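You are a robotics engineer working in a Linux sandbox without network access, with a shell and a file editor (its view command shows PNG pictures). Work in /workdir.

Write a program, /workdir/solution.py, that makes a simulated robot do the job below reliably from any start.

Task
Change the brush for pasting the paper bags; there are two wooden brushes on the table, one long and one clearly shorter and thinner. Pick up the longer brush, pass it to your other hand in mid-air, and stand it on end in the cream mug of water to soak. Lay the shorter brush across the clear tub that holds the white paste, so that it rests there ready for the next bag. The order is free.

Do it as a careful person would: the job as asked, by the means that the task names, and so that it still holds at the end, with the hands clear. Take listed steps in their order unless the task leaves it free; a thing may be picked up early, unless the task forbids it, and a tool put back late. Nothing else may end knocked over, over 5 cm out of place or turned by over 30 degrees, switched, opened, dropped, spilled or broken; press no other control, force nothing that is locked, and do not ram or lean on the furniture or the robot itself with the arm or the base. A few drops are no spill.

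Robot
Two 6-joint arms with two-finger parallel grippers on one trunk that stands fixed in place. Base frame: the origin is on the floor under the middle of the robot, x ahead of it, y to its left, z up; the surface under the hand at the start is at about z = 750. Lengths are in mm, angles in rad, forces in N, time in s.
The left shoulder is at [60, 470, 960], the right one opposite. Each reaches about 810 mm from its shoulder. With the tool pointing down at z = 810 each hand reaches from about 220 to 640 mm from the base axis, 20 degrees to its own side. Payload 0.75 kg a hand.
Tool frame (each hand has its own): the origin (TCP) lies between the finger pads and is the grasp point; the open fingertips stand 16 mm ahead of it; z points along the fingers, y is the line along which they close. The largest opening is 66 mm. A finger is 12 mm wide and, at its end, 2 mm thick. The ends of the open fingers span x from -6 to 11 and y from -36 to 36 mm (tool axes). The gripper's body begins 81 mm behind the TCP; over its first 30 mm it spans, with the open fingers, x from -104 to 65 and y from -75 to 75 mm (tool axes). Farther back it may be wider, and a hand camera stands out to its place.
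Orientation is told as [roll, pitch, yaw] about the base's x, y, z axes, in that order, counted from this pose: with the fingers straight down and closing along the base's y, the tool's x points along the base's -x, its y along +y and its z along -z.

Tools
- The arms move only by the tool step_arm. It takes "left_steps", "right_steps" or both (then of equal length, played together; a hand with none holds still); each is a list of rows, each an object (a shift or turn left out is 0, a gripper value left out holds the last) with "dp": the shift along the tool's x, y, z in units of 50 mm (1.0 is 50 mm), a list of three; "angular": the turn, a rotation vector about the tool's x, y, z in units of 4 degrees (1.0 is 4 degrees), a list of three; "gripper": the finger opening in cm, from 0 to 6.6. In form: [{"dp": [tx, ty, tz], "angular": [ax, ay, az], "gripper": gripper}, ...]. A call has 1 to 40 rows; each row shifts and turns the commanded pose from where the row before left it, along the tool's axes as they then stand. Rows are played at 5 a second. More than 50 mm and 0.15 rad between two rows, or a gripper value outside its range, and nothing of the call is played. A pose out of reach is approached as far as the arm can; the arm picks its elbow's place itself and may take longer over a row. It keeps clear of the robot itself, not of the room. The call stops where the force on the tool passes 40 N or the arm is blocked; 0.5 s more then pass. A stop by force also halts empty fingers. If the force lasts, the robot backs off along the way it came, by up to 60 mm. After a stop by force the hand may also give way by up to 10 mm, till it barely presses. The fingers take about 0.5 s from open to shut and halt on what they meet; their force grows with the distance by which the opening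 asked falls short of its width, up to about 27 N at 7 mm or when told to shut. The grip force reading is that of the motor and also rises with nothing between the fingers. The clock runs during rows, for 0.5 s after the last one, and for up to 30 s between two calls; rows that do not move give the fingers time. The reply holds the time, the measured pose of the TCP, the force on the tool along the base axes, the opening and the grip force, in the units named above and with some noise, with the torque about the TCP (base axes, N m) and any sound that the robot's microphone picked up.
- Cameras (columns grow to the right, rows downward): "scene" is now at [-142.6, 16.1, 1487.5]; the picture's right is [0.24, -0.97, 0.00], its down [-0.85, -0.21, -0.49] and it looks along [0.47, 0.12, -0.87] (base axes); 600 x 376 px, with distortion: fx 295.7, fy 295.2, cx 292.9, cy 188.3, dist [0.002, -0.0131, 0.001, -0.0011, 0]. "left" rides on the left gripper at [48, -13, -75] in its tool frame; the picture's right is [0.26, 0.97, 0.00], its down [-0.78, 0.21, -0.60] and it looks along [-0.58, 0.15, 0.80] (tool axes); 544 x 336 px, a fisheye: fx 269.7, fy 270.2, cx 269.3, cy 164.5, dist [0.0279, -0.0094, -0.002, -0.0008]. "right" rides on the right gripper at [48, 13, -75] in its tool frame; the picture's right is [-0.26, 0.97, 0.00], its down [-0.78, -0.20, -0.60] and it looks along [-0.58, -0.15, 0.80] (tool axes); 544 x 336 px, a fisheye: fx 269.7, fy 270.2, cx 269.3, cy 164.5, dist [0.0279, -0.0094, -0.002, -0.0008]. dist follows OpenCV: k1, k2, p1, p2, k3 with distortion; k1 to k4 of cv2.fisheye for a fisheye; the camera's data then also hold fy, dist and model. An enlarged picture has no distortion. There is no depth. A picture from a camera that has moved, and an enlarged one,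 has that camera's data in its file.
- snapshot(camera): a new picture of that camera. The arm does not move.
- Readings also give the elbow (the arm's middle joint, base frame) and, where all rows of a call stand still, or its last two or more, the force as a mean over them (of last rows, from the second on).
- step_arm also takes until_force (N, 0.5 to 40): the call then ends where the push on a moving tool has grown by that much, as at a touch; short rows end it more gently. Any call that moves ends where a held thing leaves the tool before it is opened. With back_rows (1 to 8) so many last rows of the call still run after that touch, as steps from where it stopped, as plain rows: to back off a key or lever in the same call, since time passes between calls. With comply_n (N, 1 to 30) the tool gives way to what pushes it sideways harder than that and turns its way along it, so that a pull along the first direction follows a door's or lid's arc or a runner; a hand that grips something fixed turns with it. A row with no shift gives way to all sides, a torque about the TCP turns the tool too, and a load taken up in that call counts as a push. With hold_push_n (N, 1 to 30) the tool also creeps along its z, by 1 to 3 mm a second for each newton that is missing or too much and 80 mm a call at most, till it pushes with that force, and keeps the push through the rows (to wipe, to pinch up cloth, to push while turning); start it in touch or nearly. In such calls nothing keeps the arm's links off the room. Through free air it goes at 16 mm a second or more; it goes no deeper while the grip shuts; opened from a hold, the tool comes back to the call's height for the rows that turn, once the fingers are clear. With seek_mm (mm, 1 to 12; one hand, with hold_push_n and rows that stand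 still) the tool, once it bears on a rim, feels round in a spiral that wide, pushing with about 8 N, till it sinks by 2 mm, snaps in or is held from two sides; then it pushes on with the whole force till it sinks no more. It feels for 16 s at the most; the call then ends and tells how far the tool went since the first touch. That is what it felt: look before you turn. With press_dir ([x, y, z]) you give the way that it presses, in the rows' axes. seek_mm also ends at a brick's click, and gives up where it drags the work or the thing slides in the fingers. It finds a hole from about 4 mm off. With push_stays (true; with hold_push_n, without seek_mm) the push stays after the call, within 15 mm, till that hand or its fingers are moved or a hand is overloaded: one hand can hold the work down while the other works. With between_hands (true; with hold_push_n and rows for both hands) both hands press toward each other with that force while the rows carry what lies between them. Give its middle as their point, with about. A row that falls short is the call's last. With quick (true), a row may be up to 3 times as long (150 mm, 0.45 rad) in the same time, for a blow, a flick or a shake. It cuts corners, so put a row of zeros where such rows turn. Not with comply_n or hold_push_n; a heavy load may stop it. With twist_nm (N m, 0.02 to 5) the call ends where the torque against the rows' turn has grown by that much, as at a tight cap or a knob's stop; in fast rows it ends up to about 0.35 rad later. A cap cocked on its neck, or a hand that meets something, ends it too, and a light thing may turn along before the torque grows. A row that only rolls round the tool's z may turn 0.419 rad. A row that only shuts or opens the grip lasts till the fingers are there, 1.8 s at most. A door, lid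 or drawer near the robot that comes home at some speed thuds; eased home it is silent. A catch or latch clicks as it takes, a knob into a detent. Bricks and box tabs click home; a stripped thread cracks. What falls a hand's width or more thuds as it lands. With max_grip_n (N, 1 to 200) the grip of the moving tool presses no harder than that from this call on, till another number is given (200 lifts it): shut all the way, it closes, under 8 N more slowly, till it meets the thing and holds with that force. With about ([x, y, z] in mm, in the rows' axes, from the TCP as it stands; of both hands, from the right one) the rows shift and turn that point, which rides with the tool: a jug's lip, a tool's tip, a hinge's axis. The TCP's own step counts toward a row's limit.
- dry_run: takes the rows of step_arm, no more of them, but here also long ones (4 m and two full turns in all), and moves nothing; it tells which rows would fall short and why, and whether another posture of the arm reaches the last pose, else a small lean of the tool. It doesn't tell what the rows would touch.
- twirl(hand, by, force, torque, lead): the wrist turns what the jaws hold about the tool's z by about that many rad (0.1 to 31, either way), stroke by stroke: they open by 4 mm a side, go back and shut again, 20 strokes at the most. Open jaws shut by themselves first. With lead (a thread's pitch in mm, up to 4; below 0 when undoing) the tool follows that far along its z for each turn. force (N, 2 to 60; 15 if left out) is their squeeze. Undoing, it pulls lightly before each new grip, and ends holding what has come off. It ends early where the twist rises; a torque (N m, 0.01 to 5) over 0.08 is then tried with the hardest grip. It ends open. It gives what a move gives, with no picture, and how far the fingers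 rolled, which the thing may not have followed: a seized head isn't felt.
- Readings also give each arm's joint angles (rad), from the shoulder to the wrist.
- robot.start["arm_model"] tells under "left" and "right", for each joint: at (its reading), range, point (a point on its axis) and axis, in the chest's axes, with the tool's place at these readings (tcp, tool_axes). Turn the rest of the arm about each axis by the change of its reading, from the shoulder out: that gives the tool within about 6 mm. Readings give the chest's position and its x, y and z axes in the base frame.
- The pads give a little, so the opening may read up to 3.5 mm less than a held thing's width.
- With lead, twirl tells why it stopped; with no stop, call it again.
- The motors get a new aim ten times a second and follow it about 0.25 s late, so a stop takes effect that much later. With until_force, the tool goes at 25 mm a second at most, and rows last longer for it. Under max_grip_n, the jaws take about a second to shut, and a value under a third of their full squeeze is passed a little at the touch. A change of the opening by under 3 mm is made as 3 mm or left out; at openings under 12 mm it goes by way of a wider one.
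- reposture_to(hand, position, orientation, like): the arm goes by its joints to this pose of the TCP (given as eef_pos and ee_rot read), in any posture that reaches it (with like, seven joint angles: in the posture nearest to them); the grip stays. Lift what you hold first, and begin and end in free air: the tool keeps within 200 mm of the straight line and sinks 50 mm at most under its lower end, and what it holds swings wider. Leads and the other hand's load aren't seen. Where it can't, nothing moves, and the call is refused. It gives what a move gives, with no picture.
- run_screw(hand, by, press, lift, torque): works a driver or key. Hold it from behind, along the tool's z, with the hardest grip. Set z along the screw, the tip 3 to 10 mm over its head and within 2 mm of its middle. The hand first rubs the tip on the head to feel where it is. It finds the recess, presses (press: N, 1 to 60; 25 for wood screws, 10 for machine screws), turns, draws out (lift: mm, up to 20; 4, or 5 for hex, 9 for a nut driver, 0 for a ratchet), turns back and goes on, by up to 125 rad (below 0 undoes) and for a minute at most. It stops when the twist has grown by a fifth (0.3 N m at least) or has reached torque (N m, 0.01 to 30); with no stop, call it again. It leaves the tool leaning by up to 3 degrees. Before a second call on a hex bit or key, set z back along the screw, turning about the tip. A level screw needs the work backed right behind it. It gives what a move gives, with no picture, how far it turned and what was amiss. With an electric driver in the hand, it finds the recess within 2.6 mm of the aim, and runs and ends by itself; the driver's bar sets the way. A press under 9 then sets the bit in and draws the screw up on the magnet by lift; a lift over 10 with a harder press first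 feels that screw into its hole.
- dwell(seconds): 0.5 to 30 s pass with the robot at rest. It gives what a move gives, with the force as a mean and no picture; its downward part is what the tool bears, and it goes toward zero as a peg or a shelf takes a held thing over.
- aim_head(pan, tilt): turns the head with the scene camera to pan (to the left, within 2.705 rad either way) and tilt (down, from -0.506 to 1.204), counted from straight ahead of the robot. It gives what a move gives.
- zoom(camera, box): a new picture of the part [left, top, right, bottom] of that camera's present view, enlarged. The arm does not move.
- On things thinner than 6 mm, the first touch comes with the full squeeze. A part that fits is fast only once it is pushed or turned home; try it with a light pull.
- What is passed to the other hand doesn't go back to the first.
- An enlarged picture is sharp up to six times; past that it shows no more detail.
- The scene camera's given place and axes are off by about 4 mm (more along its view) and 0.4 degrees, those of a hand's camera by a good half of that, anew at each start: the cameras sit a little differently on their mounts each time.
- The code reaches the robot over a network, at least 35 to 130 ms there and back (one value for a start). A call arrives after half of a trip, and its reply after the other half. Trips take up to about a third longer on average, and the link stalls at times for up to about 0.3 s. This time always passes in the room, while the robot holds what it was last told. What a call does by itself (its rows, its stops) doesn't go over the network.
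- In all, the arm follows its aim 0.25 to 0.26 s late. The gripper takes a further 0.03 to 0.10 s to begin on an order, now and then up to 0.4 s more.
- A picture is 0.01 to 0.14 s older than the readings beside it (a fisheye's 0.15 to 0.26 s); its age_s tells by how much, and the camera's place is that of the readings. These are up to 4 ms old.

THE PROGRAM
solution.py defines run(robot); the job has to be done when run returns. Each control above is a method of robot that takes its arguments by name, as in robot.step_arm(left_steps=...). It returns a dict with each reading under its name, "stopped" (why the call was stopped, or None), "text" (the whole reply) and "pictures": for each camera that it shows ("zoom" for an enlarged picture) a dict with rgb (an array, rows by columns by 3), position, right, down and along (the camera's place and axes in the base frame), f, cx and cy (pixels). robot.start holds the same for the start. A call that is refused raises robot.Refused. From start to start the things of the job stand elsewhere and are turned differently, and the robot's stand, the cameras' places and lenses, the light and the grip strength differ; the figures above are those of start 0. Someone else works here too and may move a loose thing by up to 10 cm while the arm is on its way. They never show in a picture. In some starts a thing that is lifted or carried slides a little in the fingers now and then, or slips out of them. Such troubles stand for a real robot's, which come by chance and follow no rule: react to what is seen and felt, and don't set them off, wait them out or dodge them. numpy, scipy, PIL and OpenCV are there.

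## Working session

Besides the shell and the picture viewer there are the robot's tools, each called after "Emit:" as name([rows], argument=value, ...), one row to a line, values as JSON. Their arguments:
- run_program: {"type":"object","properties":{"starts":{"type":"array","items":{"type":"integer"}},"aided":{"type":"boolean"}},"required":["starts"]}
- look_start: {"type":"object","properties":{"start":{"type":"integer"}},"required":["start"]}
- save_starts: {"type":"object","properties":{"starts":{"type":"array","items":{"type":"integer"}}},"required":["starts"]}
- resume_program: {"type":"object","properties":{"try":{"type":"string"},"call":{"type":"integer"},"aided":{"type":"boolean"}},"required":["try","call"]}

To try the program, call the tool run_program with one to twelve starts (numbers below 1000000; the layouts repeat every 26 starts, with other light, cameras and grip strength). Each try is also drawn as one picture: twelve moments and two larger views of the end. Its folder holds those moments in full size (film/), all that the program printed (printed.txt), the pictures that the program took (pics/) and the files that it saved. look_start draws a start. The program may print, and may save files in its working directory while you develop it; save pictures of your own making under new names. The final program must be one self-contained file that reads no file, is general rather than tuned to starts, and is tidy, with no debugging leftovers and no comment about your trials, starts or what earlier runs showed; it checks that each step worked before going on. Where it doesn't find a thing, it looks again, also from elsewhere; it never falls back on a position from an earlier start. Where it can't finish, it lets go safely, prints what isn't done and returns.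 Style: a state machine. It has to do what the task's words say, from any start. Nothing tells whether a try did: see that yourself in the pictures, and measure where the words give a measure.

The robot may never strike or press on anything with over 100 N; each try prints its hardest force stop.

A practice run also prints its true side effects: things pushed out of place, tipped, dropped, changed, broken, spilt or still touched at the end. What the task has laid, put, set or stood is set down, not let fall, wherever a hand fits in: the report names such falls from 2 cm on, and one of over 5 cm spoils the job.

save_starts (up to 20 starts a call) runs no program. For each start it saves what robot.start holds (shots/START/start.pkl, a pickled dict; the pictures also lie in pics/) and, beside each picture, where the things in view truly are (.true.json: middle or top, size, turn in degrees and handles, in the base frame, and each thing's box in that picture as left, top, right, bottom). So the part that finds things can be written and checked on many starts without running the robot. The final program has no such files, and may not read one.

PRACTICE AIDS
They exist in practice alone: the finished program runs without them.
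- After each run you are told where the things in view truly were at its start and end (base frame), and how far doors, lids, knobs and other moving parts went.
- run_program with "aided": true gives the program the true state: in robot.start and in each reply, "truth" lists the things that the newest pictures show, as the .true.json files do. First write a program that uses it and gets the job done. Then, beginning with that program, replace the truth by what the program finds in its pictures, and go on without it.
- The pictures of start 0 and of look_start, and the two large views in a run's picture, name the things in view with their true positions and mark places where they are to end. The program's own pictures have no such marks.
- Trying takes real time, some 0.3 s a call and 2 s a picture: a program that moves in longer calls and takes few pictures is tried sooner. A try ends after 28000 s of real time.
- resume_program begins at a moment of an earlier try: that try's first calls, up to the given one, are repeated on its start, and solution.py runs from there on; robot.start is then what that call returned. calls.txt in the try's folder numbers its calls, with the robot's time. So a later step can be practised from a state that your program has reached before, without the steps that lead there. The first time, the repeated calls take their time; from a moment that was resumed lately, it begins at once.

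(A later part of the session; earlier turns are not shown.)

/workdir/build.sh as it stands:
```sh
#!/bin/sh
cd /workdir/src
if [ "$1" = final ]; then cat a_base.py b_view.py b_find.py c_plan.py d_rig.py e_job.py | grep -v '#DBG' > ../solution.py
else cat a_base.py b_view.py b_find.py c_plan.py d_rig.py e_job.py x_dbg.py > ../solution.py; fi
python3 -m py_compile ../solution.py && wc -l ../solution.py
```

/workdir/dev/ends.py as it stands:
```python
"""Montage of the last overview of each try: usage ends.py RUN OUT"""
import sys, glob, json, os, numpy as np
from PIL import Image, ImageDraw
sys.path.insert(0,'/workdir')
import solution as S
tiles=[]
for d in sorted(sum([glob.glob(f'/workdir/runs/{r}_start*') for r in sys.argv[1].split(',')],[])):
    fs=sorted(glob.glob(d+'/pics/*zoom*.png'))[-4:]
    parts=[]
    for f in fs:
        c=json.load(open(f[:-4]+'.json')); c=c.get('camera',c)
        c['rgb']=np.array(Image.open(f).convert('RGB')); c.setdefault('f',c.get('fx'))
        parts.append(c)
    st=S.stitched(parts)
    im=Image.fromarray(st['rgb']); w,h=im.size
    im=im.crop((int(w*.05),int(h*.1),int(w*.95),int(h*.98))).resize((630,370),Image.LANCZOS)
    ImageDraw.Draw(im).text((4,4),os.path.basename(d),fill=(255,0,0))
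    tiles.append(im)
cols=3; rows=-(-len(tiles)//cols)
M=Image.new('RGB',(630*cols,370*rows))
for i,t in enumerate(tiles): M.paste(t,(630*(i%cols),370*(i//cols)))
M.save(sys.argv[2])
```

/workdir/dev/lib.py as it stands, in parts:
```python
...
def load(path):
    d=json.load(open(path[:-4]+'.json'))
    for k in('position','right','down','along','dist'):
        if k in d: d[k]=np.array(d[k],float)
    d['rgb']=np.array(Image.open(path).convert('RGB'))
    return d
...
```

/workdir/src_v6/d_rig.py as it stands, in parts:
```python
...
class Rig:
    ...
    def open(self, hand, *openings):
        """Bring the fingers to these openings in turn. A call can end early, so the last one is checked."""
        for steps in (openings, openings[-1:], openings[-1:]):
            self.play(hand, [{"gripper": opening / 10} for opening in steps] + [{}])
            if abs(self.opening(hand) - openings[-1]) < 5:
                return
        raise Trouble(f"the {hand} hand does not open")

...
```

Emit:
run_program(starts=[1023,1024,1025,1026,1027,1028,1029,1030,1031], aided=false)

```text
start 1023: the program ran to its end; ended at 173 s after 107 calls; force stops 0; side effects: none; picture: runs/040_start1023/film.png
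truly, at the start (base frame, mm): paste brush middle [408.0, -178.0, 811.0], turned 19.0 degrees; mug middle [258.0, -360.0, 797.0], turned -135.0 degrees; narrow brush middle [257.0, -181.0, 755.0], turned 50.0 degrees; paste tub middle [419.0, -187.0, 778.0], turned -126.0 degrees; bone folder middle [179.0, -446.0, 753.0], turned -63.0 degrees; spare blank middle [456.0, -509.0, 752.0], its own corners [[516.0, -268.0, 752.0], [213.0, -559.0, 752.0], [397.0, -750.0, 752.0], [700.0, -459.0, 752.0]], 100% lying open; spare blank middle [458.0, -505.0, 751.0], its own corners [[516.0, -264.0, 751.0], [215.0, -557.0, 751.0], [400.0, -747.0, 751.0], [701.0, -454.0, 751.0]], 100% lying open; spare blank middle [458.0, -508.0, 750.0], its own corners [[519.0, -267.0, 750.0], [215.0, -557.0, 750.0], [398.0, -749.0, 751.0], [702.0, -459.0, 750.0]], 100% lying open; spare blank middle [464.0, -503.0, 751.0], its own corners [[516.0, -261.0, 751.0], [223.0, -561.0, 751.0], [412.0, -746.0, 751.0], [706.0, -446.0, 751.0]], 100% lying open; spare blank middle [458.0, -514.0, 750.0], its own corners [[506.0, -271.0, 750.0], [217.0, -575.0, 750.0], [410.0, -758.0, 750.0], [699.0, -453.0, 750.0]], 100% lying open; spare blank middle [468.0, -507.0, 751.0], its own corners [[518.0, -264.0, 751.0], [226.0, -566.0, 751.0], [417.0, -750.0, 751.0], [709.0, -448.0, 751.0]], 100% lying open
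truly, at the end (base frame, mm): paste brush middle [334.0, -340.0, 899.0], turned -177.0 degrees; mug middle [258.0, -360.0, 797.0], turned -135.0 degrees; narrow brush middle [408.0, -179.0, 810.0], turned -36.0 degrees; paste tub middle [419.0, -187.0, 778.0], turned -126.0 degrees; spare blank middle [456.0, -509.0, 752.0], its own corners [[516.0, -268.0, 752.0], [213.0, -559.0, 752.0], [397.0, -750.0, 752.0], [700.0, -459.0, 752.0]], 100% lying open; spare blank middle [458.0, -505.0, 751.0], its own corners [[516.0, -264.0, 751.0], [215.0, -557.0, 751.0], [400.0, -747.0, 751.0], [701.0, -454.0, 751.0]], 100% lying open; spare blank middle [458.0, -508.0, 750.0], its own corners [[519.0, -267.0, 750.0], [215.0, -557.0, 750.0], [398.0, -749.0, 751.0], [702.0, -459.0, 750.0]], 100% lying open; spare blank middle [458.0, -514.0, 750.0], its own corners [[506.0, -271.0, 750.0], [217.0, -575.0, 750.0], [410.0, -758.0, 750.0], [699.0, -453.0, 750.0]], 100% lying open; spare blank middle [464.0, -503.0, 751.0], its own corners [[516.0, -261.0, 751.0], [223.0, -561.0, 751.0], [412.0, -746.0, 751.0], [706.0, -446.0, 751.0]], 100% lying open; spare blank middle [468.0, -507.0, 751.0], its own corners [[518.0, -264.0, 751.0], [226.0, -566.0, 751.0], [417.0, -750.0, 751.0], [709.0, -448.0, 751.0]], 100% lying open; bone folder middle [179.0, -446.0, 753.0], turned -63.0 degrees; starch paste middle [425.0, -177.0, 770.0]
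pick_long: the left arm finds no free way
Done.

start 1024: the program ran to its end; ended at 151 s after 91 calls; force stops 0; side effects: none; picture: runs/040_start1024/film.png
truly, at the start (base frame, mm): paste brush middle [464.0, 113.0, 811.0], turned 64.0 degrees; mug middle [457.0, -120.0, 797.0], turned 88.0 degrees; narrow brush middle [335.0, -11.0, 755.0], turned -100.0 degrees; paste tub middle [479.0, 114.0, 778.0], turned -81.0 degrees; bone folder middle [492.0, -239.0, 753.0], turned -18.0 degrees; starch paste middle [474.0, 127.0, 769.0]; half-made paper bag middle [418.0, 408.0, 754.0]; card mat middle [425.0, 412.0, 750.0], its own corners [[288.0, 641.0, 750.0], [276.0, 188.0, 750.0], [559.0, 201.0, 750.0], [575.0, 618.0, 750.0]], 100% lying open
truly, at the end (base frame, mm): paste brush middle [520.0, -139.0, 898.0], turned 180.0 degrees; mug middle [457.0, -120.0, 797.0], turned 88.0 degrees; narrow brush middle [460.0, 108.0, 810.0], turned 19.0 degrees; paste tub middle [479.0, 114.0, 778.0], turned -81.0 degrees; paper sheet under the former middle [416.0, 442.0, 751.0], its own corners [[263.0, 668.0, 750.0], [274.0, 199.0, 751.0], [569.0, 239.0, 751.0], [558.0, 660.0, 750.0]], 100% lying open; half-made paper bag middle [418.0, 408.0, 754.0]; card mat middle [425.0, 412.0, 750.0], its own corners [[288.0, 641.0, 750.0], [276.0, 188.0, 750.0], [559.0, 201.0, 750.0], [575.0, 618.0, 750.0]], 100% lying open; cardboard former middle [503.0, 409.0, 753.0], turned -90.0 degrees; bone folder middle [492.0, -239.0, 753.0], turned -18.0 degrees
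Done.

start 1025: the program ran to its end; ended at 151 s after 93 calls; force stops 0; side effects: none; picture: runs/040_start1025/film.png
truly, at the start (base frame, mm): paste brush middle [414.0, 163.0, 811.0], turned 64.0 degrees; mug middle [463.0, -100.0, 797.0], turned 177.0 degrees; narrow brush middle [234.0, 76.0, 755.0], turned 100.0 degrees; paste tub middle [429.0, 163.0, 778.0], turned -81.0 degrees; bone folder middle [442.0, -189.0, 753.0], turned -18.0 degrees; starch paste middle [424.0, 177.0, 769.0]; half-made paper bag middle [368.0, 458.0, 754.0]; card mat middle [375.0, 462.0, 750.0], its own corners [[238.0, 691.0, 750.0], [226.0, 238.0, 750.0], [509.0, 251.0, 750.0], [525.0, 668.0, 750.0]], 100% lying open; paper sheet under the former middle [366.0, 492.0, 751.0], its own corners [[213.0, 718.0, 750.0], [224.0, 249.0, 751.0], [519.0, 289.0, 751.0], [508.0, 710.0, 750.0]], 100% lying open; cardboard former middle [453.0, 459.0, 753.0], turned -90.0 degrees; spare blank middle [681.0, -34.0, 751.0], its own corners [[551.0, 178.0, 751.0], [546.0, -242.0, 751.0], [811.0, -245.0, 751.0], [816.0, 175.0, 751.0]], 100% lying open; spare blank middle [683.0, -38.0, 752.0], its own corners [[555.0, 175.0, 752.0], [546.0, -245.0, 752.0], [811.0, -250.0, 752.0], [820.0, 170.0, 752.0]], 100% lying open; spare blank middle [683.0, -35.0, 750.0], its own corners [[556.0, 178.0, 750.0], [546.0, -242.0, 750.0], [811.0, -249.0, 751.0], [821.0, 171.0, 750.0]], 100% lying open; spare blank middle [684.0, -28.0, 751.0], its own corners [[549.0, 181.0, 751.0], [554.0, -239.0, 751.0], [819.0, -237.0, 751.0], [814.0, 183.0, 751.0]], 100% lying open; spare blank middle [687.0, -40.0, 750.0], its own corners [[550.0, 166.0, 750.0], [560.0, -253.0, 750.0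], [825.0, -247.0, 750.0], [814.0, 173.0, 750.0]], 100% lying open; spare blank middle [689.0, -28.0, 751.0], its own corners [[553.0, 180.0, 751.0], [560.0, -240.0, 751.0], [825.0, -236.0, 751.0], [818.0, 184.0, 751.0]], 100% lying open
truly, at the end (base frame, mm): paste brush middle [523.0, -152.0, 902.0], turned 134.0 degrees; mug middle [463.0, -100.0, 797.0], turned 177.0 degrees; narrow brush middle [413.0, 161.0, 810.0], turned 8.0 degrees; paste tub middle [429.0, 164.0, 778.0], turned -81.0 degrees; half-made paper bag middle [368.0, 458.0, 754.0]; paper sheet under the former middle [366.0, 492.0, 751.0], its own corners [[213.0, 718.0, 750.0], [224.0, 249.0, 751.0], [519.0, 289.0, 751.0], [508.0, 710.0, 750.0]], 100% lying open; card mat middle [375.0, 462.0, 750.0], its own corners [[238.0, 691.0, 750.0], [226.0, 238.0, 750.0], [509.0, 251.0, 750.0], [525.0, 668.0, 750.0]], 100% lying open; cardboard former middle [453.0, 459.0, 753.0], turned -90.0 degrees; starch paste middle [423.0, 177.0, 769.0]; bone folder middle [442.0, -189.0, 753.0], turned -18.0 degrees
Done.

start 1026: the program ran to its end; ended at 159 s after 97 calls; force stops 0; side effects: none; picture: runs/040_start1026/film.png
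truly, at the start (base frame, mm): paste brush middle [414.0, 63.0, 811.0], turned 64.0 degrees; mug middle [448.0, -184.0, 797.0], turned 87.0 degrees; narrow brush middle [221.0, -20.0, 755.0], turned -92.0 degrees; paste tub middle [429.0, 64.0, 778.0], turned -81.0 degrees; starch paste middle [424.0, 77.0, 769.0]; half-made paper bag middle [368.0, 358.0, 754.0]; bone folder middle [442.0, -289.0, 753.0], turned -18.0 degrees; card mat middle [375.0, 362.0, 750.0], its own corners [[238.0, 591.0, 750.0], [226.0, 138.0, 750.0], [509.0, 151.0, 750.0], [525.0, 568.0, 750.0]], 100% lying open; cardboard former middle [453.0, 359.0, 753.0], turned -90.0 degrees; paper sheet under the former middle [366.0, 392.0, 751.0], its own corners [[213.0, 618.0, 750.0], [224.0, 149.0, 751.0], [519.0, 189.0, 751.0], [508.0, 610.0, 750.0]], 100% lying open
truly, at the end (base frame, mm): paste brush middle [504.0, -232.0, 898.0], turned 152.0 degrees; mug middle [448.0, -184.0, 797.0], turned 87.0 degrees; narrow brush middle [408.0, 63.0, 810.0], turned 9.0 degrees; paste tub middle [429.0, 64.0, 778.0], turned -81.0 degrees; paper sheet under the former middle [366.0, 392.0, 751.0], its own corners [[213.0, 618.0, 750.0], [224.0, 149.0, 751.0], [519.0, 189.0, 751.0], [508.0, 610.0, 750.0]], 100% lying open; half-made paper bag middle [368.0, 358.0, 754.0]; card mat middle [375.0, 362.0, 750.0], its own corners [[238.0, 591.0, 750.0], [226.0, 138.0, 750.0], [509.0, 151.0, 750.0], [525.0, 568.0, 750.0]], 100% lying open; cardboard former middle [453.0, 359.0, 753.0], turned -90.0 degrees; bone folder middle [442.0, -289.0, 753.0], turned -18.0 degrees; paper bag middle [475.0, 711.0, 752.0]; paper bag middle [500.0, 750.0, 782.0]; paper bag middle [478.0, 758.0, 775.0]; paper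 bag middle [479.0, 753.0, 771.0]; paper bag middle [492.0, 755.0, 778.0]; paper bag middle [478.0, 750.0, 768.0]; paper bag middle [473.0, 749.0, 764.0]
Done.

start 1027: the program ran to its end; ended at 152 s after 99 calls; force stops 0; side effects: none; picture: runs/040_start1027/film.png
truly, at the start (base frame, mm): paste brush middle [514.0, 163.0, 811.0], turned 64.0 degrees; mug middle [525.0, -75.0, 797.0], turned -75.0 degrees; narrow brush middle [357.0, 111.0, 755.0], turned 110.0 degrees; paste tub middle [529.0, 164.0, 778.0], turned -81.0 degrees; starch paste middle [524.0, 177.0, 769.0]; half-made paper bag middle [468.0, 458.0, 754.0]; card mat middle [475.0, 462.0, 750.0], its own corners [[338.0, 691.0, 750.0], [326.0, 238.0, 750.0], [609.0, 251.0, 750.0], [625.0, 668.0, 750.0]], 100% lying open; paper sheet under the former middle [466.0, 492.0, 751.0], its own corners [[313.0, 718.0, 750.0], [324.0, 249.0, 751.0], [619.0, 289.0, 751.0], [608.0, 710.0, 750.0]], 100% lying open; bone folder middle [542.0, -189.0, 753.0], turned -18.0 degrees
truly, at the end (base frame, mm): paste brush middle [501.0, -120.0, 900.0], turned 72.0 degrees; mug middle [525.0, -75.0, 797.0], turned -75.0 degrees; narrow brush middle [515.0, 157.0, 810.0], turned 19.0 degrees; paste tub middle [529.0, 164.0, 778.0], turned -81.0 degrees; half-made paper bag middle [468.0, 458.0, 754.0]; paper sheet under the former middle [466.0, 492.0, 751.0], its own corners [[313.0, 718.0, 750.0], [324.0, 249.0, 751.0], [619.0, 289.0, 751.0], [608.0, 710.0, 750.0]], 100% lying open; card mat middle [475.0, 462.0, 750.0], its own corners [[338.0, 691.0, 750.0], [326.0, 238.0, 750.0], [609.0, 251.0, 750.0], [625.0, 668.0, 750.0]], 100% lying open; cardboard former middle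 [553.0, 459.0, 753.0], turned -90.0 degrees
Done.

start 1028: the program ran to its end; ended at 149 s after 95 calls; force stops 0; side effects: none; picture: runs/040_start1028/film.png
truly, at the start (base frame, mm): paste brush middle [414.0, 163.0, 811.0], turned 64.0 degrees; mug middle [384.0, -75.0, 797.0], turned -109.0 degrees; narrow brush middle [243.0, 78.0, 755.0], turned -94.0 degrees; paste tub middle [429.0, 163.0, 778.0], turned -81.0 degrees; starch paste middle [424.0, 177.0, 769.0]; bone folder middle [442.0, -189.0, 753.0], turned -18.0 degrees; half-made paper bag middle [368.0, 458.0, 754.0]; card mat middle [375.0, 462.0, 750.0], its own corners [[238.0, 691.0, 750.0], [226.0, 238.0, 750.0], [509.0, 251.0, 750.0], [525.0, 668.0, 750.0]], 100% lying open; cardboard former middle [453.0, 459.0, 753.0], turned -90.0 degrees; paper sheet under the former middle [366.0, 492.0, 751.0], its own corners [[213.0, 718.0, 750.0], [224.0, 249.0, 751.0], [519.0, 289.0, 751.0], [508.0, 710.0, 750.0]], 100% lying open
truly, at the end (base frame, mm): paste brush middle [455.0, -49.0, 901.0], turned -173.0 degrees; mug middle [384.0, -75.0, 797.0], turned -109.0 degrees; narrow brush middle [425.0, 169.0, 810.0], turned -2.0 degrees; paste tub middle [429.0, 163.0, 778.0], turned -81.0 degrees; half-made paper bag middle [368.0, 458.0, 754.0]; paper sheet under the former middle [366.0, 492.0, 751.0], its own corners [[213.0, 718.0, 750.0], [224.0, 249.0, 751.0], [519.0, 289.0, 751.0], [508.0, 710.0, 750.0]], 100% lying open; card mat middle [375.0, 462.0, 750.0], its own corners [[238.0, 691.0, 750.0], [226.0, 238.0, 750.0], [509.0, 251.0, 750.0], [525.0, 668.0, 750.0]], 100% lying open; cardboard former middle [453.0, 459.0, 753.0], turned -90.0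 degrees; starch paste middle [420.0, 181.0, 773.0]; bone folder middle [442.0, -189.0, 753.0], turned -18.0 degrees
Done.

start 1029: the program ran to its end; ended at 155 s after 90 calls; force stops 0; side effects: none; picture: runs/040_start1029/film.png
truly, at the start (base frame, mm): paste brush middle [464.0, 13.0, 811.0], turned 64.0 degrees; mug middle [508.0, -247.0, 797.0], turned 179.0 degrees; narrow brush middle [374.0, -139.0, 755.0], turned -86.0 degrees; paste tub middle [479.0, 14.0, 778.0], turned -81.0 degrees; starch paste middle [474.0, 27.0, 769.0]; bone folder middle [492.0, -339.0, 753.0], turned -18.0 degrees; half-made paper bag middle [418.0, 308.0, 754.0]; card mat middle [425.0, 312.0, 750.0], its own corners [[288.0, 541.0, 750.0], [276.0, 88.0, 750.0], [559.0, 101.0, 750.0], [575.0, 518.0, 750.0]], 100% lying open; paper sheet under the former middle [416.0, 342.0, 751.0], its own corners [[263.0, 568.0, 750.0], [274.0, 99.0, 751.0], [569.0, 139.0, 751.0], [558.0, 560.0, 750.0]], 100% lying open; cardboard former middle [503.0, 309.0, 753.0], turned -90.0 degrees
truly, at the end (base frame, mm): paste brush middle [566.0, -298.0, 898.0], turned 128.0 degrees; mug middle [508.0, -247.0, 797.0], turned 179.0 degrees; narrow brush middle [496.0, -10.0, 810.0], turned -179.0 degrees; paste tub middle [479.0, 14.0, 778.0], turned -81.0 degrees; paper sheet under the former middle [416.0, 342.0, 751.0], its own corners [[263.0, 568.0, 750.0], [274.0, 99.0, 751.0], [569.0, 139.0, 751.0], [558.0, 560.0, 750.0]], 100% lying open; half-made paper bag middle [418.0, 308.0, 754.0]; card mat middle [425.0, 312.0, 750.0], its own corners [[288.0, 541.0, 750.0], [276.0, 88.0, 750.0], [559.0, 101.0, 750.0], [575.0, 518.0, 750.0]], 100% lying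 open; bone folder middle [492.0, -339.0, 753.0], turned -18.0 degrees; cardboard former middle [503.0, 309.0, 753.0], turned -90.0 degrees; paper bag middle [525.0, 661.0, 752.0]; paper bag middle [550.0, 700.0, 782.0]; paper bag middle [528.0, 708.0, 775.0]; paper bag middle [529.0, 703.0, 771.0]; paper bag middle [528.0, 700.0, 768.0]; paper bag middle [523.0, 699.0, 764.0]; paper bag middle [542.0, 705.0, 778.0]
Done.

start 1030: the program ran to its end; ended at 182 s after 111 calls; force stops 1, the hardest at 40 N; side effects: none; picture: runs/040_start1030/film.png
truly, at the start (base frame, mm): paste brush middle [414.0, 63.0, 811.0], turned 64.0 degrees; mug middle [463.0, -185.0, 797.0], turned 163.0 degrees; narrow brush middle [260.0, -83.0, 755.0], turned 72.0 degrees; paste tub middle [429.0, 64.0, 778.0], turned -81.0 degrees; starch paste middle [424.0, 77.0, 769.0]; bone folder middle [442.0, -289.0, 753.0], turned -18.0 degrees; half-made paper bag middle [368.0, 358.0, 754.0]; card mat middle [375.0, 362.0, 750.0], its own corners [[238.0, 591.0, 750.0], [226.0, 138.0, 750.0], [509.0, 151.0, 750.0], [525.0, 568.0, 750.0]], 100% lying open; cardboard former middle [453.0, 359.0, 753.0], turned -90.0 degrees; paper sheet under the former middle [366.0, 392.0, 751.0], its own corners [[213.0, 618.0, 750.0], [224.0, 149.0, 751.0], [519.0, 189.0, 751.0], [508.0, 610.0, 750.0]], 100% lying open
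truly, at the end (base frame, mm): paste brush middle [518.0, -243.0, 902.0], turned 124.0 degrees; mug middle [463.0, -185.0, 797.0], turned 163.0 degrees; narrow brush middle [420.0, 59.0, 810.0], turned 30.0 degrees; paste tub middle [429.0, 64.0, 778.0], turned -81.0 degrees; paper sheet under the former middle [366.0, 392.0, 751.0], its own corners [[213.0, 618.0, 750.0], [224.0, 149.0, 751.0], [519.0, 189.0, 751.0], [508.0, 610.0, 750.0]], 100% lying open; half-made paper bag middle [368.0, 358.0, 754.0]; card mat middle [375.0, 362.0, 750.0], its own corners [[238.0, 591.0, 750.0], [226.0, 138.0, 750.0], [509.0, 151.0, 750.0], [525.0, 568.0, 750.0]], 100% lying open; cardboard former middle [453.0, 359.0, 753.0], turned -90.0 degrees; bone folder middle [442.0, -289.0, 753.0], turned -18.0 degrees; paper bag middle [475.0, 711.0, 752.0]; paper bag middle [500.0, 750.0, 782.0]; paper bag middle [478.0, 758.0, 775.0]; paper bag middle [479.0, 753.0, 771.0]; paper bag middle [492.0, 755.0, 778.0]; paper bag middle [478.0, 750.0, 768.0]; paper bag middle [473.0, 749.0, 764.0]
pick_narrow: the left arm stopped: stopped in row 1 (left hand): the force on the tool passed its limit at 40 N (the readings are from after the stop); the commanded pose is now the measured one
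Done.

start 1031: the program ran to its end; ended at 145 s after 91 calls; force stops 0; side effects: none; picture: runs/040_start1031/film.png
truly, at the start (base frame, mm): paste brush middle [514.0, 163.0, 811.0], turned 64.0 degrees; mug middle [538.0, -67.0, 797.0], turned 159.0 degrees; narrow brush middle [377.0, 66.0, 755.0], turned -103.0 degrees; paste tub middle [529.0, 164.0, 778.0], turned -81.0 degrees; bone folder middle [542.0, -189.0, 753.0], turned -18.0 degrees; starch paste middle [524.0, 177.0, 769.0]; half-made paper bag middle [468.0, 458.0, 754.0]; card mat middle [475.0, 462.0, 750.0], its own corners [[338.0, 691.0, 750.0], [326.0, 238.0, 750.0], [609.0, 251.0, 750.0], [625.0, 668.0, 750.0]], 100% lying open; paper sheet under the former middle [466.0, 492.0, 751.0], its own corners [[313.0, 718.0, 750.0], [324.0, 249.0, 751.0], [619.0, 289.0, 751.0], [608.0, 710.0, 750.0]], 100% lying open
truly, at the end (base frame, mm): paste brush middle [601.0, -117.0, 898.0], turned 140.0 degrees; mug middle [538.0, -67.0, 797.0], turned 159.0 degrees; narrow brush middle [510.0, 160.0, 810.0], turned 19.0 degrees; paste tub middle [529.0, 164.0, 778.0], turned -81.0 degrees; half-made paper bag middle [468.0, 458.0, 754.0]; paper sheet under the former middle [466.0, 492.0, 751.0], its own corners [[313.0, 718.0, 750.0], [324.0, 249.0, 751.0], [619.0, 289.0, 751.0], [608.0, 710.0, 750.0]], 100% lying open; card mat middle [475.0, 462.0, 750.0], its own corners [[338.0, 691.0, 750.0], [326.0, 238.0, 750.0], [609.0, 251.0, 750.0], [625.0, 668.0, 750.0]], 100% lying open; cardboard former middle [553.0, 459.0, 753.0], turned -90.0 degrees
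Done.
```

```bash
cd /workdir && python3 dev/ends.py 040 /workdir/dev/ends040.png; cut -c1-220 runs/040_start1030/calls.txt | sed -n 60,111p; echo; cut -c1-200 runs/040_start1023/calls.txt | sed -n 1,30p
```

```text
60 105.3 s step_arm
61 109.9 s step_arm
62 111.5 s step_arm
63 111.7 s snapshot
64 113.6 s step_arm
65 113.7 s snapshot
66 115.0 s step_arm
67 116.8 s step_arm
68 118.2 s step_arm
69 119.7 s step_arm
70 121.1 s step_arm
71 121.2 s snapshot
72 122.1 s step_arm
73 123.3 s step_arm
74 126.0 s step_arm
75 130.6 s step_arm
76 131.8 s aim_head
77 131.9 s zoom
78 132.0 s zoom
79 132.2 s zoom
80 132.4 s zoom
81 136.0 s step_arm
82 140.8 s step_arm
83 142.4 s step_arm
84 142.6 s snapshot
85 144.5 s step_arm
86 145.9 s step_arm
87 146.0 s snapshot
88 147.3 s step_arm
89 149.2 s step_arm
90 150.6 s step_arm
91 152.0 s step_arm
92 153.4 s step_arm
93 153.6 s snapshot
94 154.8 s step_arm
95 157.9 s step_arm
96 161.2 s step_arm
97 162.4 s aim_head
98 162.5 s zoom
99 165.1 s step_arm
100 166.8 s step_arm
101 167.9 s aim_head
102 168.0 s zoom
103 170.6 s step_arm
104 172.6 s step_arm
105 175.2 s step_arm
106 180.5 s step_arm
107 181.7 s aim_head
108 181.8 s zoom
109 181.9 s zoom
110 182.1 s zoom
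111 182.2 s zoom

1 1.9 s step_arm
2 3.5 s step_arm
3 4.6 s aim_head
4 4.8 s zoom
5 4.9 s zoom
6 5.0 s zoom
7 5.1 s zoom
8 9.4 s step_arm
9 14.7 s step_arm
10 16.3 s step_arm
11 16.4 s snapshot
12 18.1 s step_arm
13 18.2 s snapshot
14 19.9 s step_arm
15 22.3 s step_arm
16 27.6 s step_arm
17 28.7 s aim_head
18 28.8 s zoom
19 28.9 s zoom
20 29.1 s zoom
21 29.2 s zoom
22 33.2 s step_arm
23 39.1 s step_arm
24 40.7 s step_arm
25 40.8 s snapshot
26 42.7 s step_arm
27 42.8 s snapshot
28 44.5 s step_arm
29 44.6 s snapshot
30 45.9 s step_arm
```

View /workdir/dev/ends039.png

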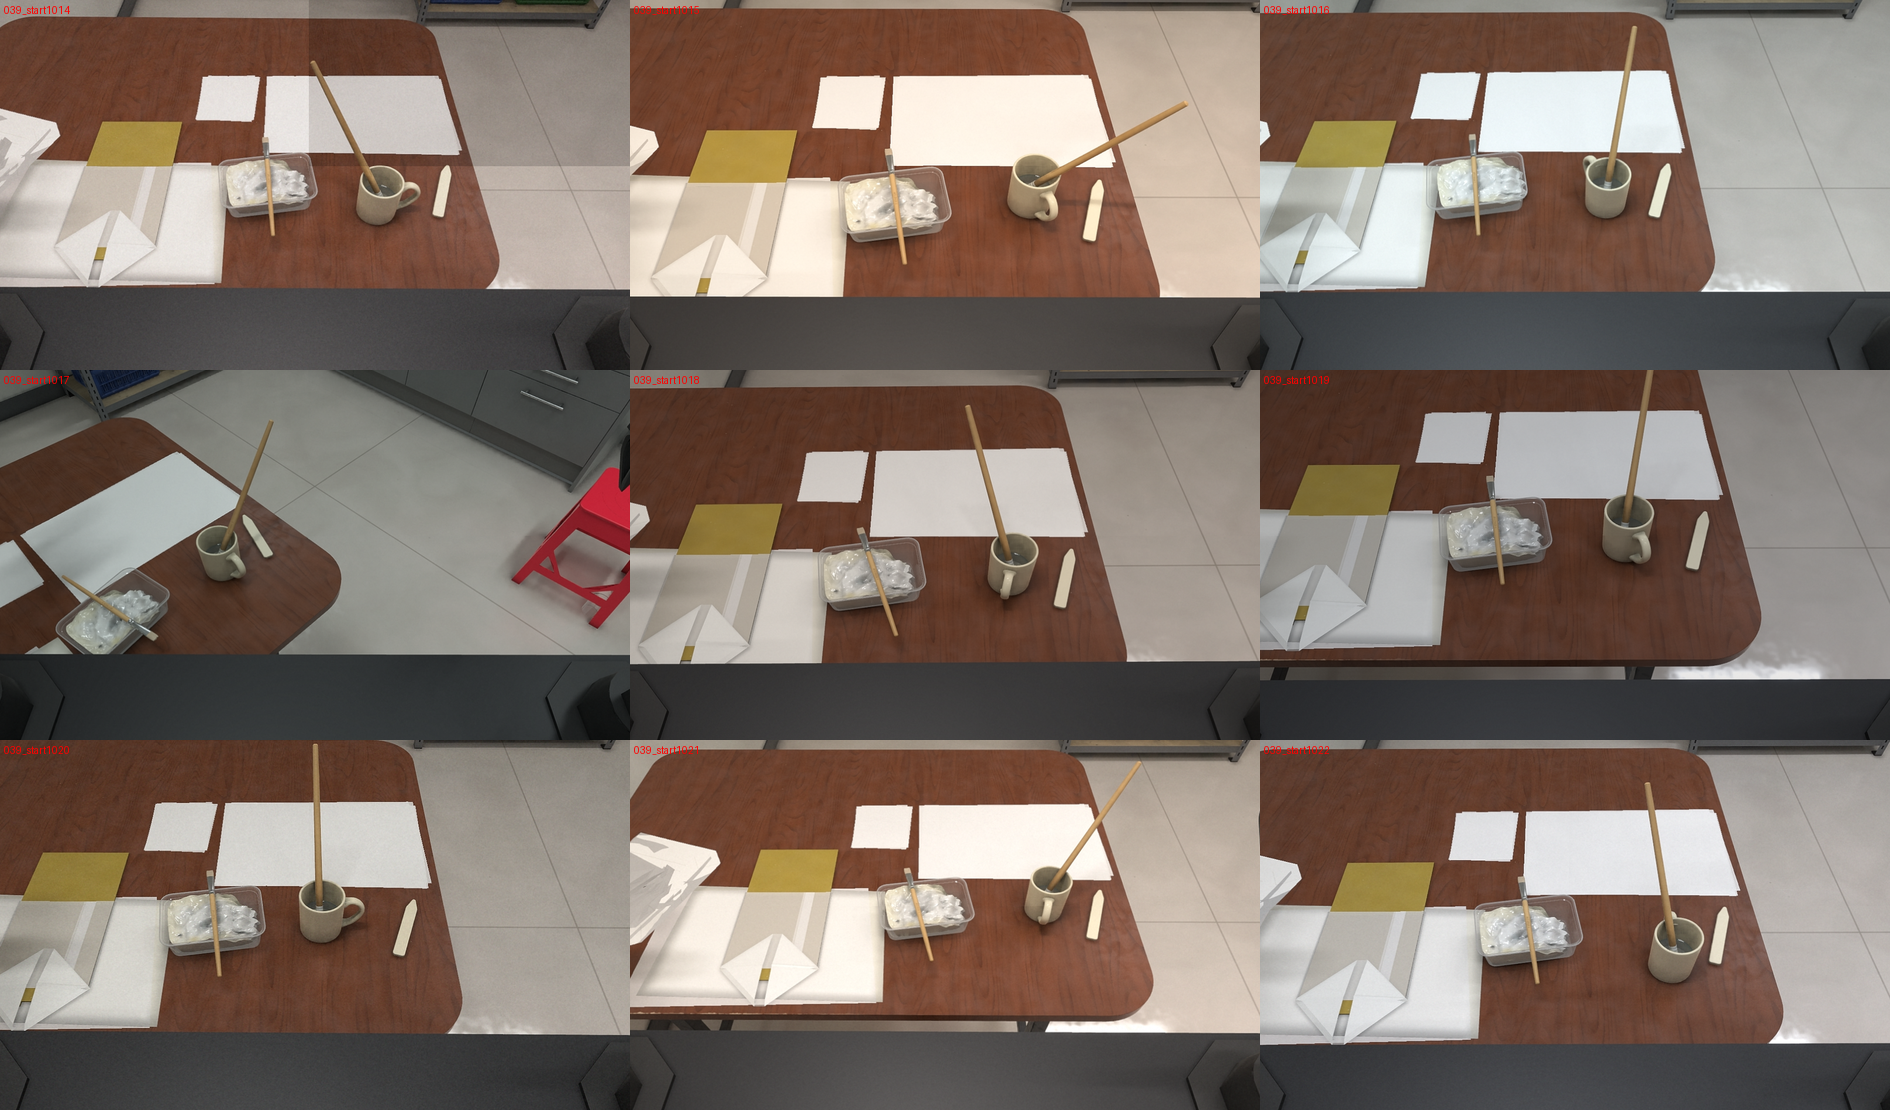

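View /workdir/dev/ends040.png

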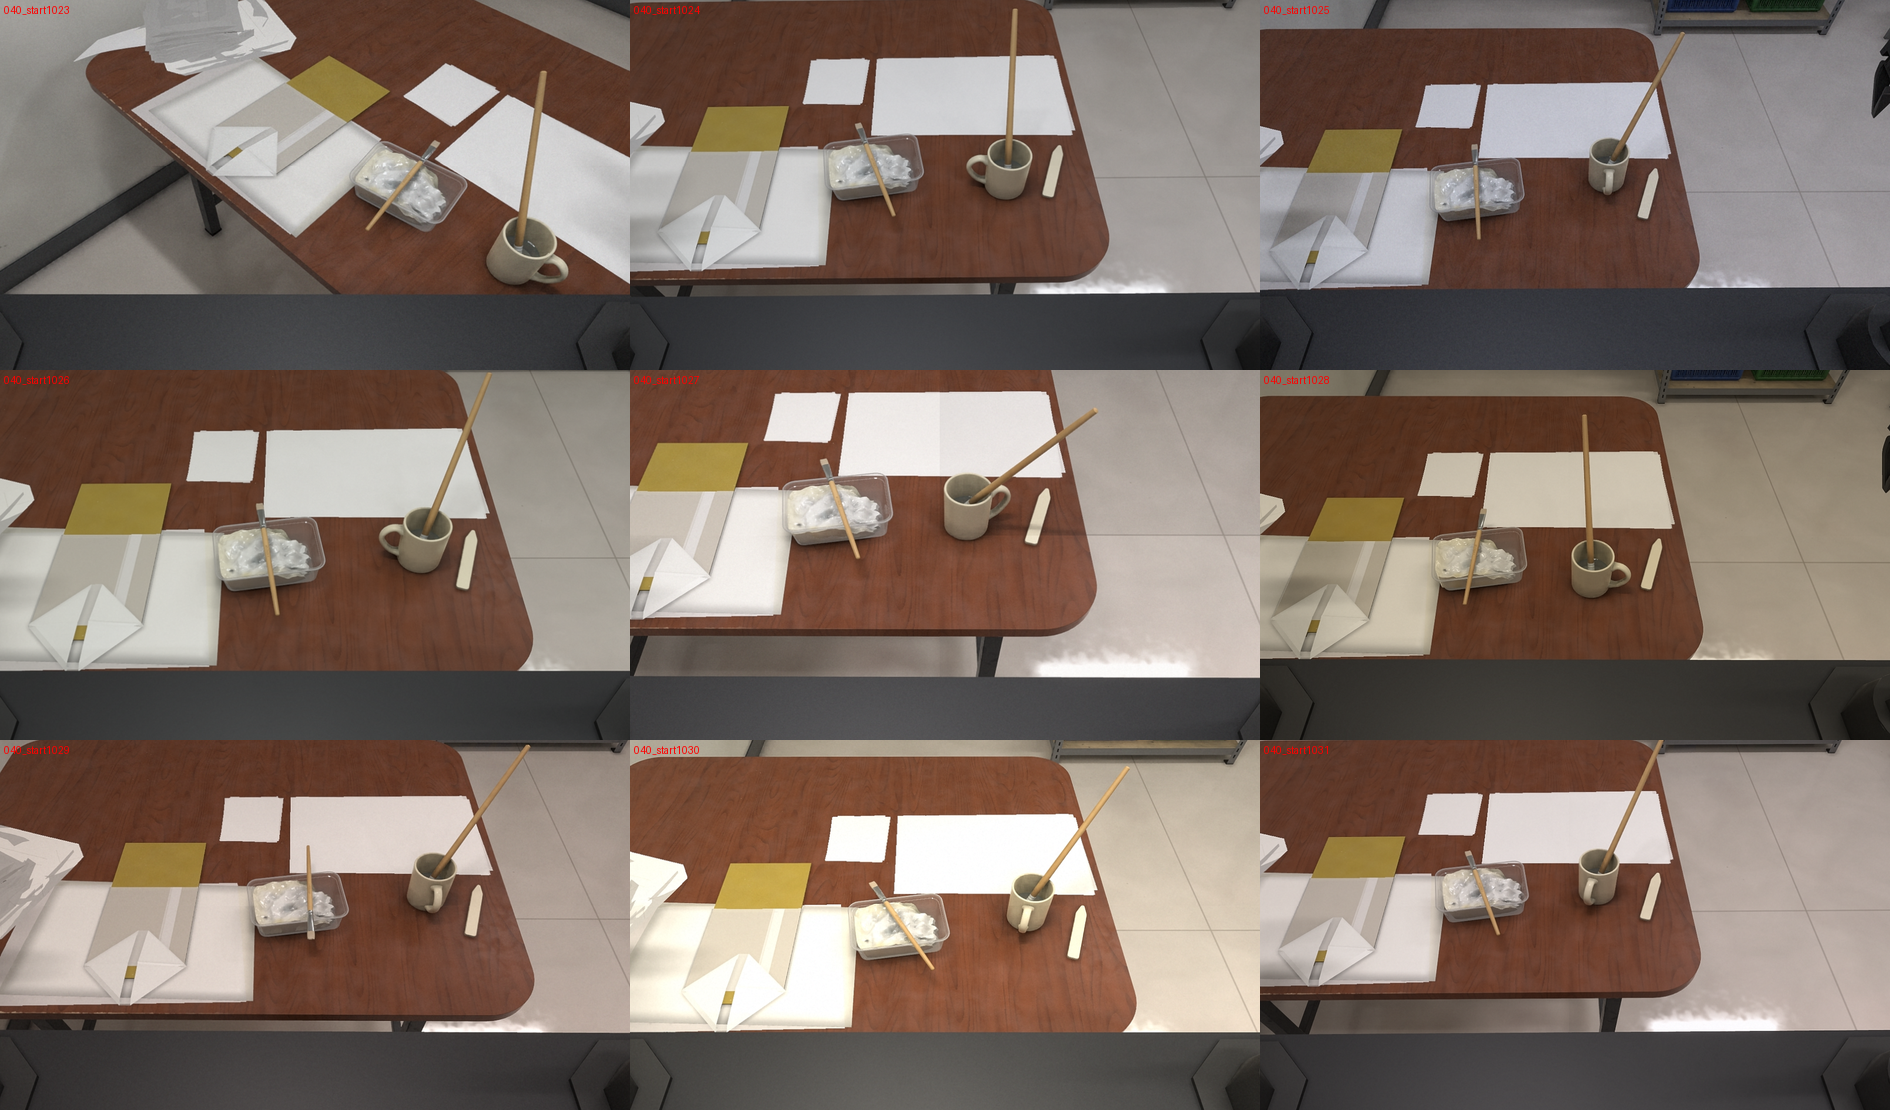

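```bash
cd /workdir && ls runs/040_start1030/pics | grep png | tr '\n' ' '; python3 - <<'E'
import json,glob
from PIL import Image
fs=sorted(glob.glob('/workdir/runs/040_start1030/pics/*left.png'))[-6:]
M=Image.new('RGB',(544*3,336*2))
for i,f in enumerate(fs):
    c=json.load(open(f[:-4]+'.json')); print(f[-14:], c.get('position'), c.get('along'))
    M.paste(Image.open(f),(544*(i%3),336*(i//3)))
M.save('/workdir/dev/tmp1030.png')
E
cat src/x_dbg.py | head -90
```

```text
000_left.png 000_right.png 000_scene.png 005_zoom.png 006_zoom.png 007_zoom.png 008_zoom.png 014_left.png 016_left.png 018_left.png 025_zoom.png 030_right.png 034_right.png 036_right.png 046_zoom.png 048_zoom.png 053_zoom.png 056_zoom.png 061_zoom.png 063_zoom.png 072_zoom.png 073_zoom.png 074_zoom.png 075_zoom.png 080_left.png 082_left.png 089_left.png 097_zoom.png 098_zoom.png 099_zoom.png 100_zoom.png 105_left.png 108_left.png 115_left.png 121_zoom.png 126_zoom.png 133_zoom.png 134_zoom.png 135_zoom.png 136_zoom.png s/080_left.png [270.0, -85.2, 913.7] [-0.0345, 0.3815, -0.9237]
s/082_left.png [268.6, -90.7, 876.2] [-0.0072, 0.3734, -0.9276]
s/089_left.png [268.5, -96.4, 847.3] [0.0042, 0.3783, -0.9256]
s/105_left.png [273.0, 9.1, 888.7] [-0.0878, -0.7706, -0.6312]
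s/108_left.png [277.7, 5.4, 849.5] [-0.1281, -0.7753, -0.6185]
s/115_left.png [276.1, 3.8, 824.4] [-0.132, -0.7695, -0.6249]


import pickle as _pk, builtins as _bi, time as _time
np.set_printoptions(precision=1, suppress=True, linewidth=200)
_LOG, DBG, _T, _N = [], {}, {}, {'state': '', 'job': None}
_OUT, _PK = open('dbg.txt', 'w'), open('log.pkl', 'wb')
def dbg(*a):
    _bi.print(*a, file=_OUT, flush=True)
def dbg_move(rig, hand, rows):
    r = rig.reading
    dbg(f"      t{r['time']:.0f} {hand[0]} n{len(rows)} p{place(rig.pose(hand))} q{np.round(np.degrees(rig.joints(hand))).astype(int)} F{np.round(r[hand+'_ft_force']).astype(int)} w{r[hand+'_width']} g{r[hand+'_grasp_force']}", r['stopped'] or '', *[f'{k}: {v}' for k, v in r.items() if 'sound' in k or 'hear' in k])
    for line in r['text'].split('\n'):
        if 'out of reach' in line or 'heard' in line or 'sound' in line or 'thud' in line: dbg('   NOTE', line[:260])
    if r['stopped']: dbg('   TEXT', r['text'][:300].replace('\n', ' | '))
def dbg_pic(cam, reply):
    truth = [t for t in reply.get('truth', []) if 'yaw' in t]
    for t in truth: _T[t['name']] = t
    paste = [(t['centre'], t['top_z']) for t in reply.get('truth', []) if t['name'] == 'starch paste']
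    if paste and paste != _N.get('paste'): _N['paste'] = paste; dbg('  PASTE', *paste)
    j = _N['job']
    _LOG.append(dict(tag=_N['state'], cam=cam, truth=truth, held={h: (k.name, g) for h, (k, g) in j.rig.held.items()}, reading={k: v for k, v in j.rig.reading.items() if k not in ('pictures', 'truth', 'text', 'arm_model')}, **({} if cam == 'zoom' else {'hand': cam})))
    _pk.dump(_LOG[-1], _PK); _PK.flush()
    dbg(f"    pic#{len(_LOG)-1} {cam}")
def dbg_state(job, state):
    _N['state'], _N['job'] = state.__name__, job
    if state.__name__ != 'choose': dbg('STATE', state.__name__, f"t{job.rig.reading['time']:.0f} cpu{_time.process_time():.0f}")
def dbg_brush(b, kind):
    if b is None: return 'None'
    u = axis_of(b)
    return f"mid{along(b, kind.length/2)} yaw{np.degrees(np.arctan2(u[1],u[0])):.1f} el{np.degrees(np.arcsin(u[2])):.1f}"
def _true(name, kind=None):
    t = _T.get(name)
    if not t: return ''
    el = f" el{np.degrees(np.arcsin(np.clip((t['foot_top_z'][1]-t['foot_top_z'][0]-9)/kind.length,0,1))):.0f}" if kind else ''
    return f"TRUE {t['centre']} yaw{t['yaw']}{el} foot{t['foot_top_z'][0]}"
def dbg_true(kind, b):
    dbg('  held', dbg_brush(b, kind), _true('paste brush' if kind is LONG else 'narrow brush', kind))
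def dbg_world(j):
    dbg('  mug', j.mug, len(j.handle_ways), _true('mug')); dbg('  tub', place(j.tub), round(np.degrees(np.arctan2(j.tub[1,0], j.tub[0,0]))), _true('paste tub'))
    dbg('  long', dbg_brush(j.lying.get(LONG, j.standing), LONG), _true('paste brush', LONG)); dbg('  narrow', dbg_brush(j.lying.get(NARROW), NARROW), _true('narrow brush', NARROW))
def dbg_guess(*a):
    _pk.dump(('guess', len(_LOG) - 1, a), _PK); _PK.flush()

def dbg_tip(j, b):
    t, m = _T.get('paste brush'), _T.get('mug')
    if not t or not m: return
    ext = t['foot_top_z'][1] - t['foot_top_z'][0]; el = 1.0
    for _ in range(4): el = np.arcsin(np.clip((ext - 9 * np.cos(el)) / 341, 0, 1))
    tip = np.array(t['centre']) + 170.5 * (heading(t['yaw'] * DEG) * np.cos(el) - Z * np.sin(el))
    mug = np.array(m['centre']) - 19 * heading(m['yaw'] * DEG); mug[2] = MUG_RIM
    dbg('  TIPERR', along(b, 341) - j.mug - tip + mug, 'true', tip - mug)
```

View /workdir/dev/tmp1030.png

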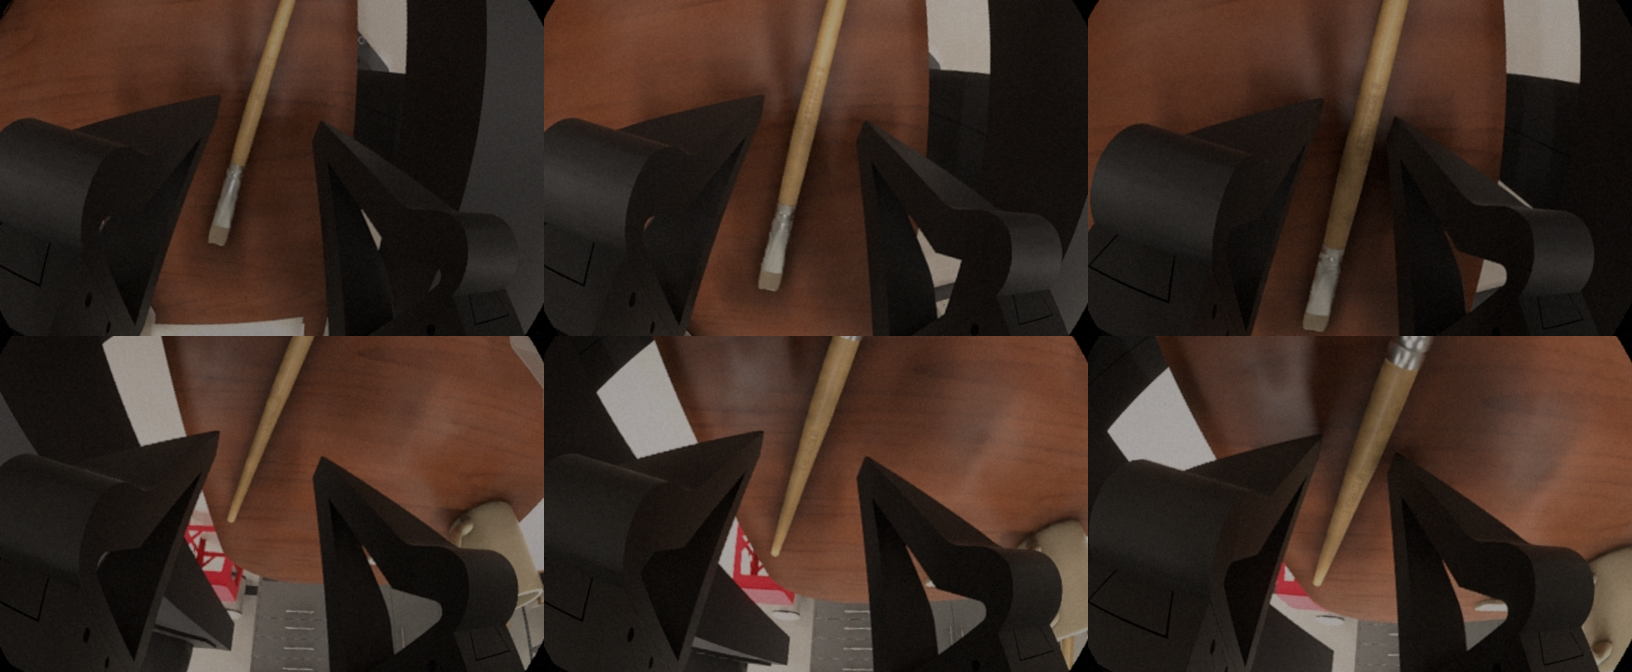

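```bash
cd /workdir && python3 - <<'E'
import glob,re,numpy as np
rows=[]
for f in sorted(glob.glob('runs/03[4-8]_*/dbg.txt')):
    st=None; mv=[]
    for l in open(f):
        if l.startswith('STATE'): st=l.split()[1]; mv=[]
        m=re.match(r'\s+t(\d+) (\w) n(\d+) p\[(.*?)\] q\[(.*?)\] F\[(.*?)\] w([\d.]+) g([\d.-]+)(.*)',l)
        if m and st=='pick_narrow':
            p=np.array(m[4].split(),float);F=np.array(m[6].split(),float);w=float(m[7])
            mv.append((p,F,w))
            if w<15 and len(mv)>1 and mv[-2][2]>15:
                rows.append((f[5:-8],[ (round(x[0][2],1),int(x[1][2])) for x in mv[-6:]],F))
rows.sort(key=lambda r:-np.linalg.norm(r[2]))
for r in rows: print(r[0],' '.join(f'{a}/{b}' for a,b in r[1]),r[2])
E
```

```text
038_start242 794.4/4 794.2/2 767.1/6 767.1/9 767.4/11 767.1/10 [-8. 18. 10.]
037_start210 848.7/2 832.5/4 797.6/5 796.3/3 768.6/12 768.5/12 [-7. 16. 12.]
038_start246 792.4/3 792.0/5 767.5/5 766.3/9 766.2/13 764.4/11 [-6. 17. 11.]
037_start232 790.0/5 790.1/4 771.1/7 771.2/9 771.2/12 768.0/7 [-13.  15.   7.]
038_start241 796.9/4 794.0/3 794.0/4 769.0/9 769.0/13 769.0/10 [-10.  15.  10.]
035_start160 791.3/4 790.7/2 768.6/7 768.1/9 768.1/12 766.3/8 [-7. 16.  8.]
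038_start235 846.7/0 834.6/5 794.5/5 793.1/3 768.9/10 768.8/7 [-6. 15.  7.]
038_start234 781.7/2 766.5/5 764.3/5 762.0/8 761.9/11 761.9/9 [-5. 14.  9.]
035_start149 830.5/4 795.1/4 795.8/4 795.7/4 770.1/10 769.8/6 [-5. 15.  6.]
037_start221 833.7/5 795.4/6 794.4/5 766.3/9 766.3/15 766.3/15 [-1.  2. 15.]
037_start227 834.0/4 798.0/4 797.3/3 769.6/9 769.5/15 769.0/14 [ 5. -1. 14.]
037_start222 775.5/5 773.4/5 770.9/6 768.3/7 768.2/12 767.3/10 [-3.  9. 10.]
037_start228 793.9/3 770.2/5 766.8/5 765.5/8 765.5/12 764.5/10 [-3.  9. 10.]
037_start217 859.0/7 829.8/6 796.5/6 795.4/4 767.4/13 767.2/13 [-3.  3. 13.]
037_start233 793.6/6 792.3/4 767.5/5 765.8/9 765.7/14 764.6/12 [ 4. -3. 12.]
037_start233 789.8/4 789.5/3 767.2/5 765.4/9 765.3/14 764.7/11 [ 1.  1. 11.]
037_start211 827.9/6 782.4/5 781.9/4 765.7/6 764.9/10 764.1/10 [ 4. -1. 10.]
038_start260 767.5/4 764.5/5 762.3/7 762.3/10 762.3/13 762.1/10 [ 0.  4. 10.]
035_start177 834.1/6 830.4/6 798.4/5 796.8/2 766.8/11 765.9/10 [ 2. -1. 10.]
037_start214 796.9/5 792.0/5 791.7/4 768.4/5 766.0/10 765.7/8 [ 4. -5.  8.]
037_start219 832.8/6 827.6/3 797.3/6 796.5/5 769.7/12 768.9/8 [ 5. -4.  8.]
038_start238 826.3/4 795.6/7 792.4/5 791.8/4 765.0/10 765.1/10 [ 1.  1. 10.]
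037_start229 793.8/5 791.0/3 789.4/3 767.8/5 766.7/12 766.2/10 [ 0.  0. 10.]
035_start144 828.9/-7 812.8/5 793.8/4 792.7/3 768.3/10 768.0/9 [ 3. -2.  9.]
035_start185 854.7/8 830.6/7 791.8/6 790.6/4 766.4/13 765.7/9 [3. 0. 9.]
035_start176 789.1/5 787.8/4 766.2/6 765.5/7 765.4/15 763.7/9 [0. 2. 9.]
038_start239 788.3/4 766.7/5 764.9/4 765.2/8 765.2/11 764.6/7 [-2.  5.  7.]
```

```bash
cd /workdir && ./build.sh
```

```text
1656 ../solution.py
```

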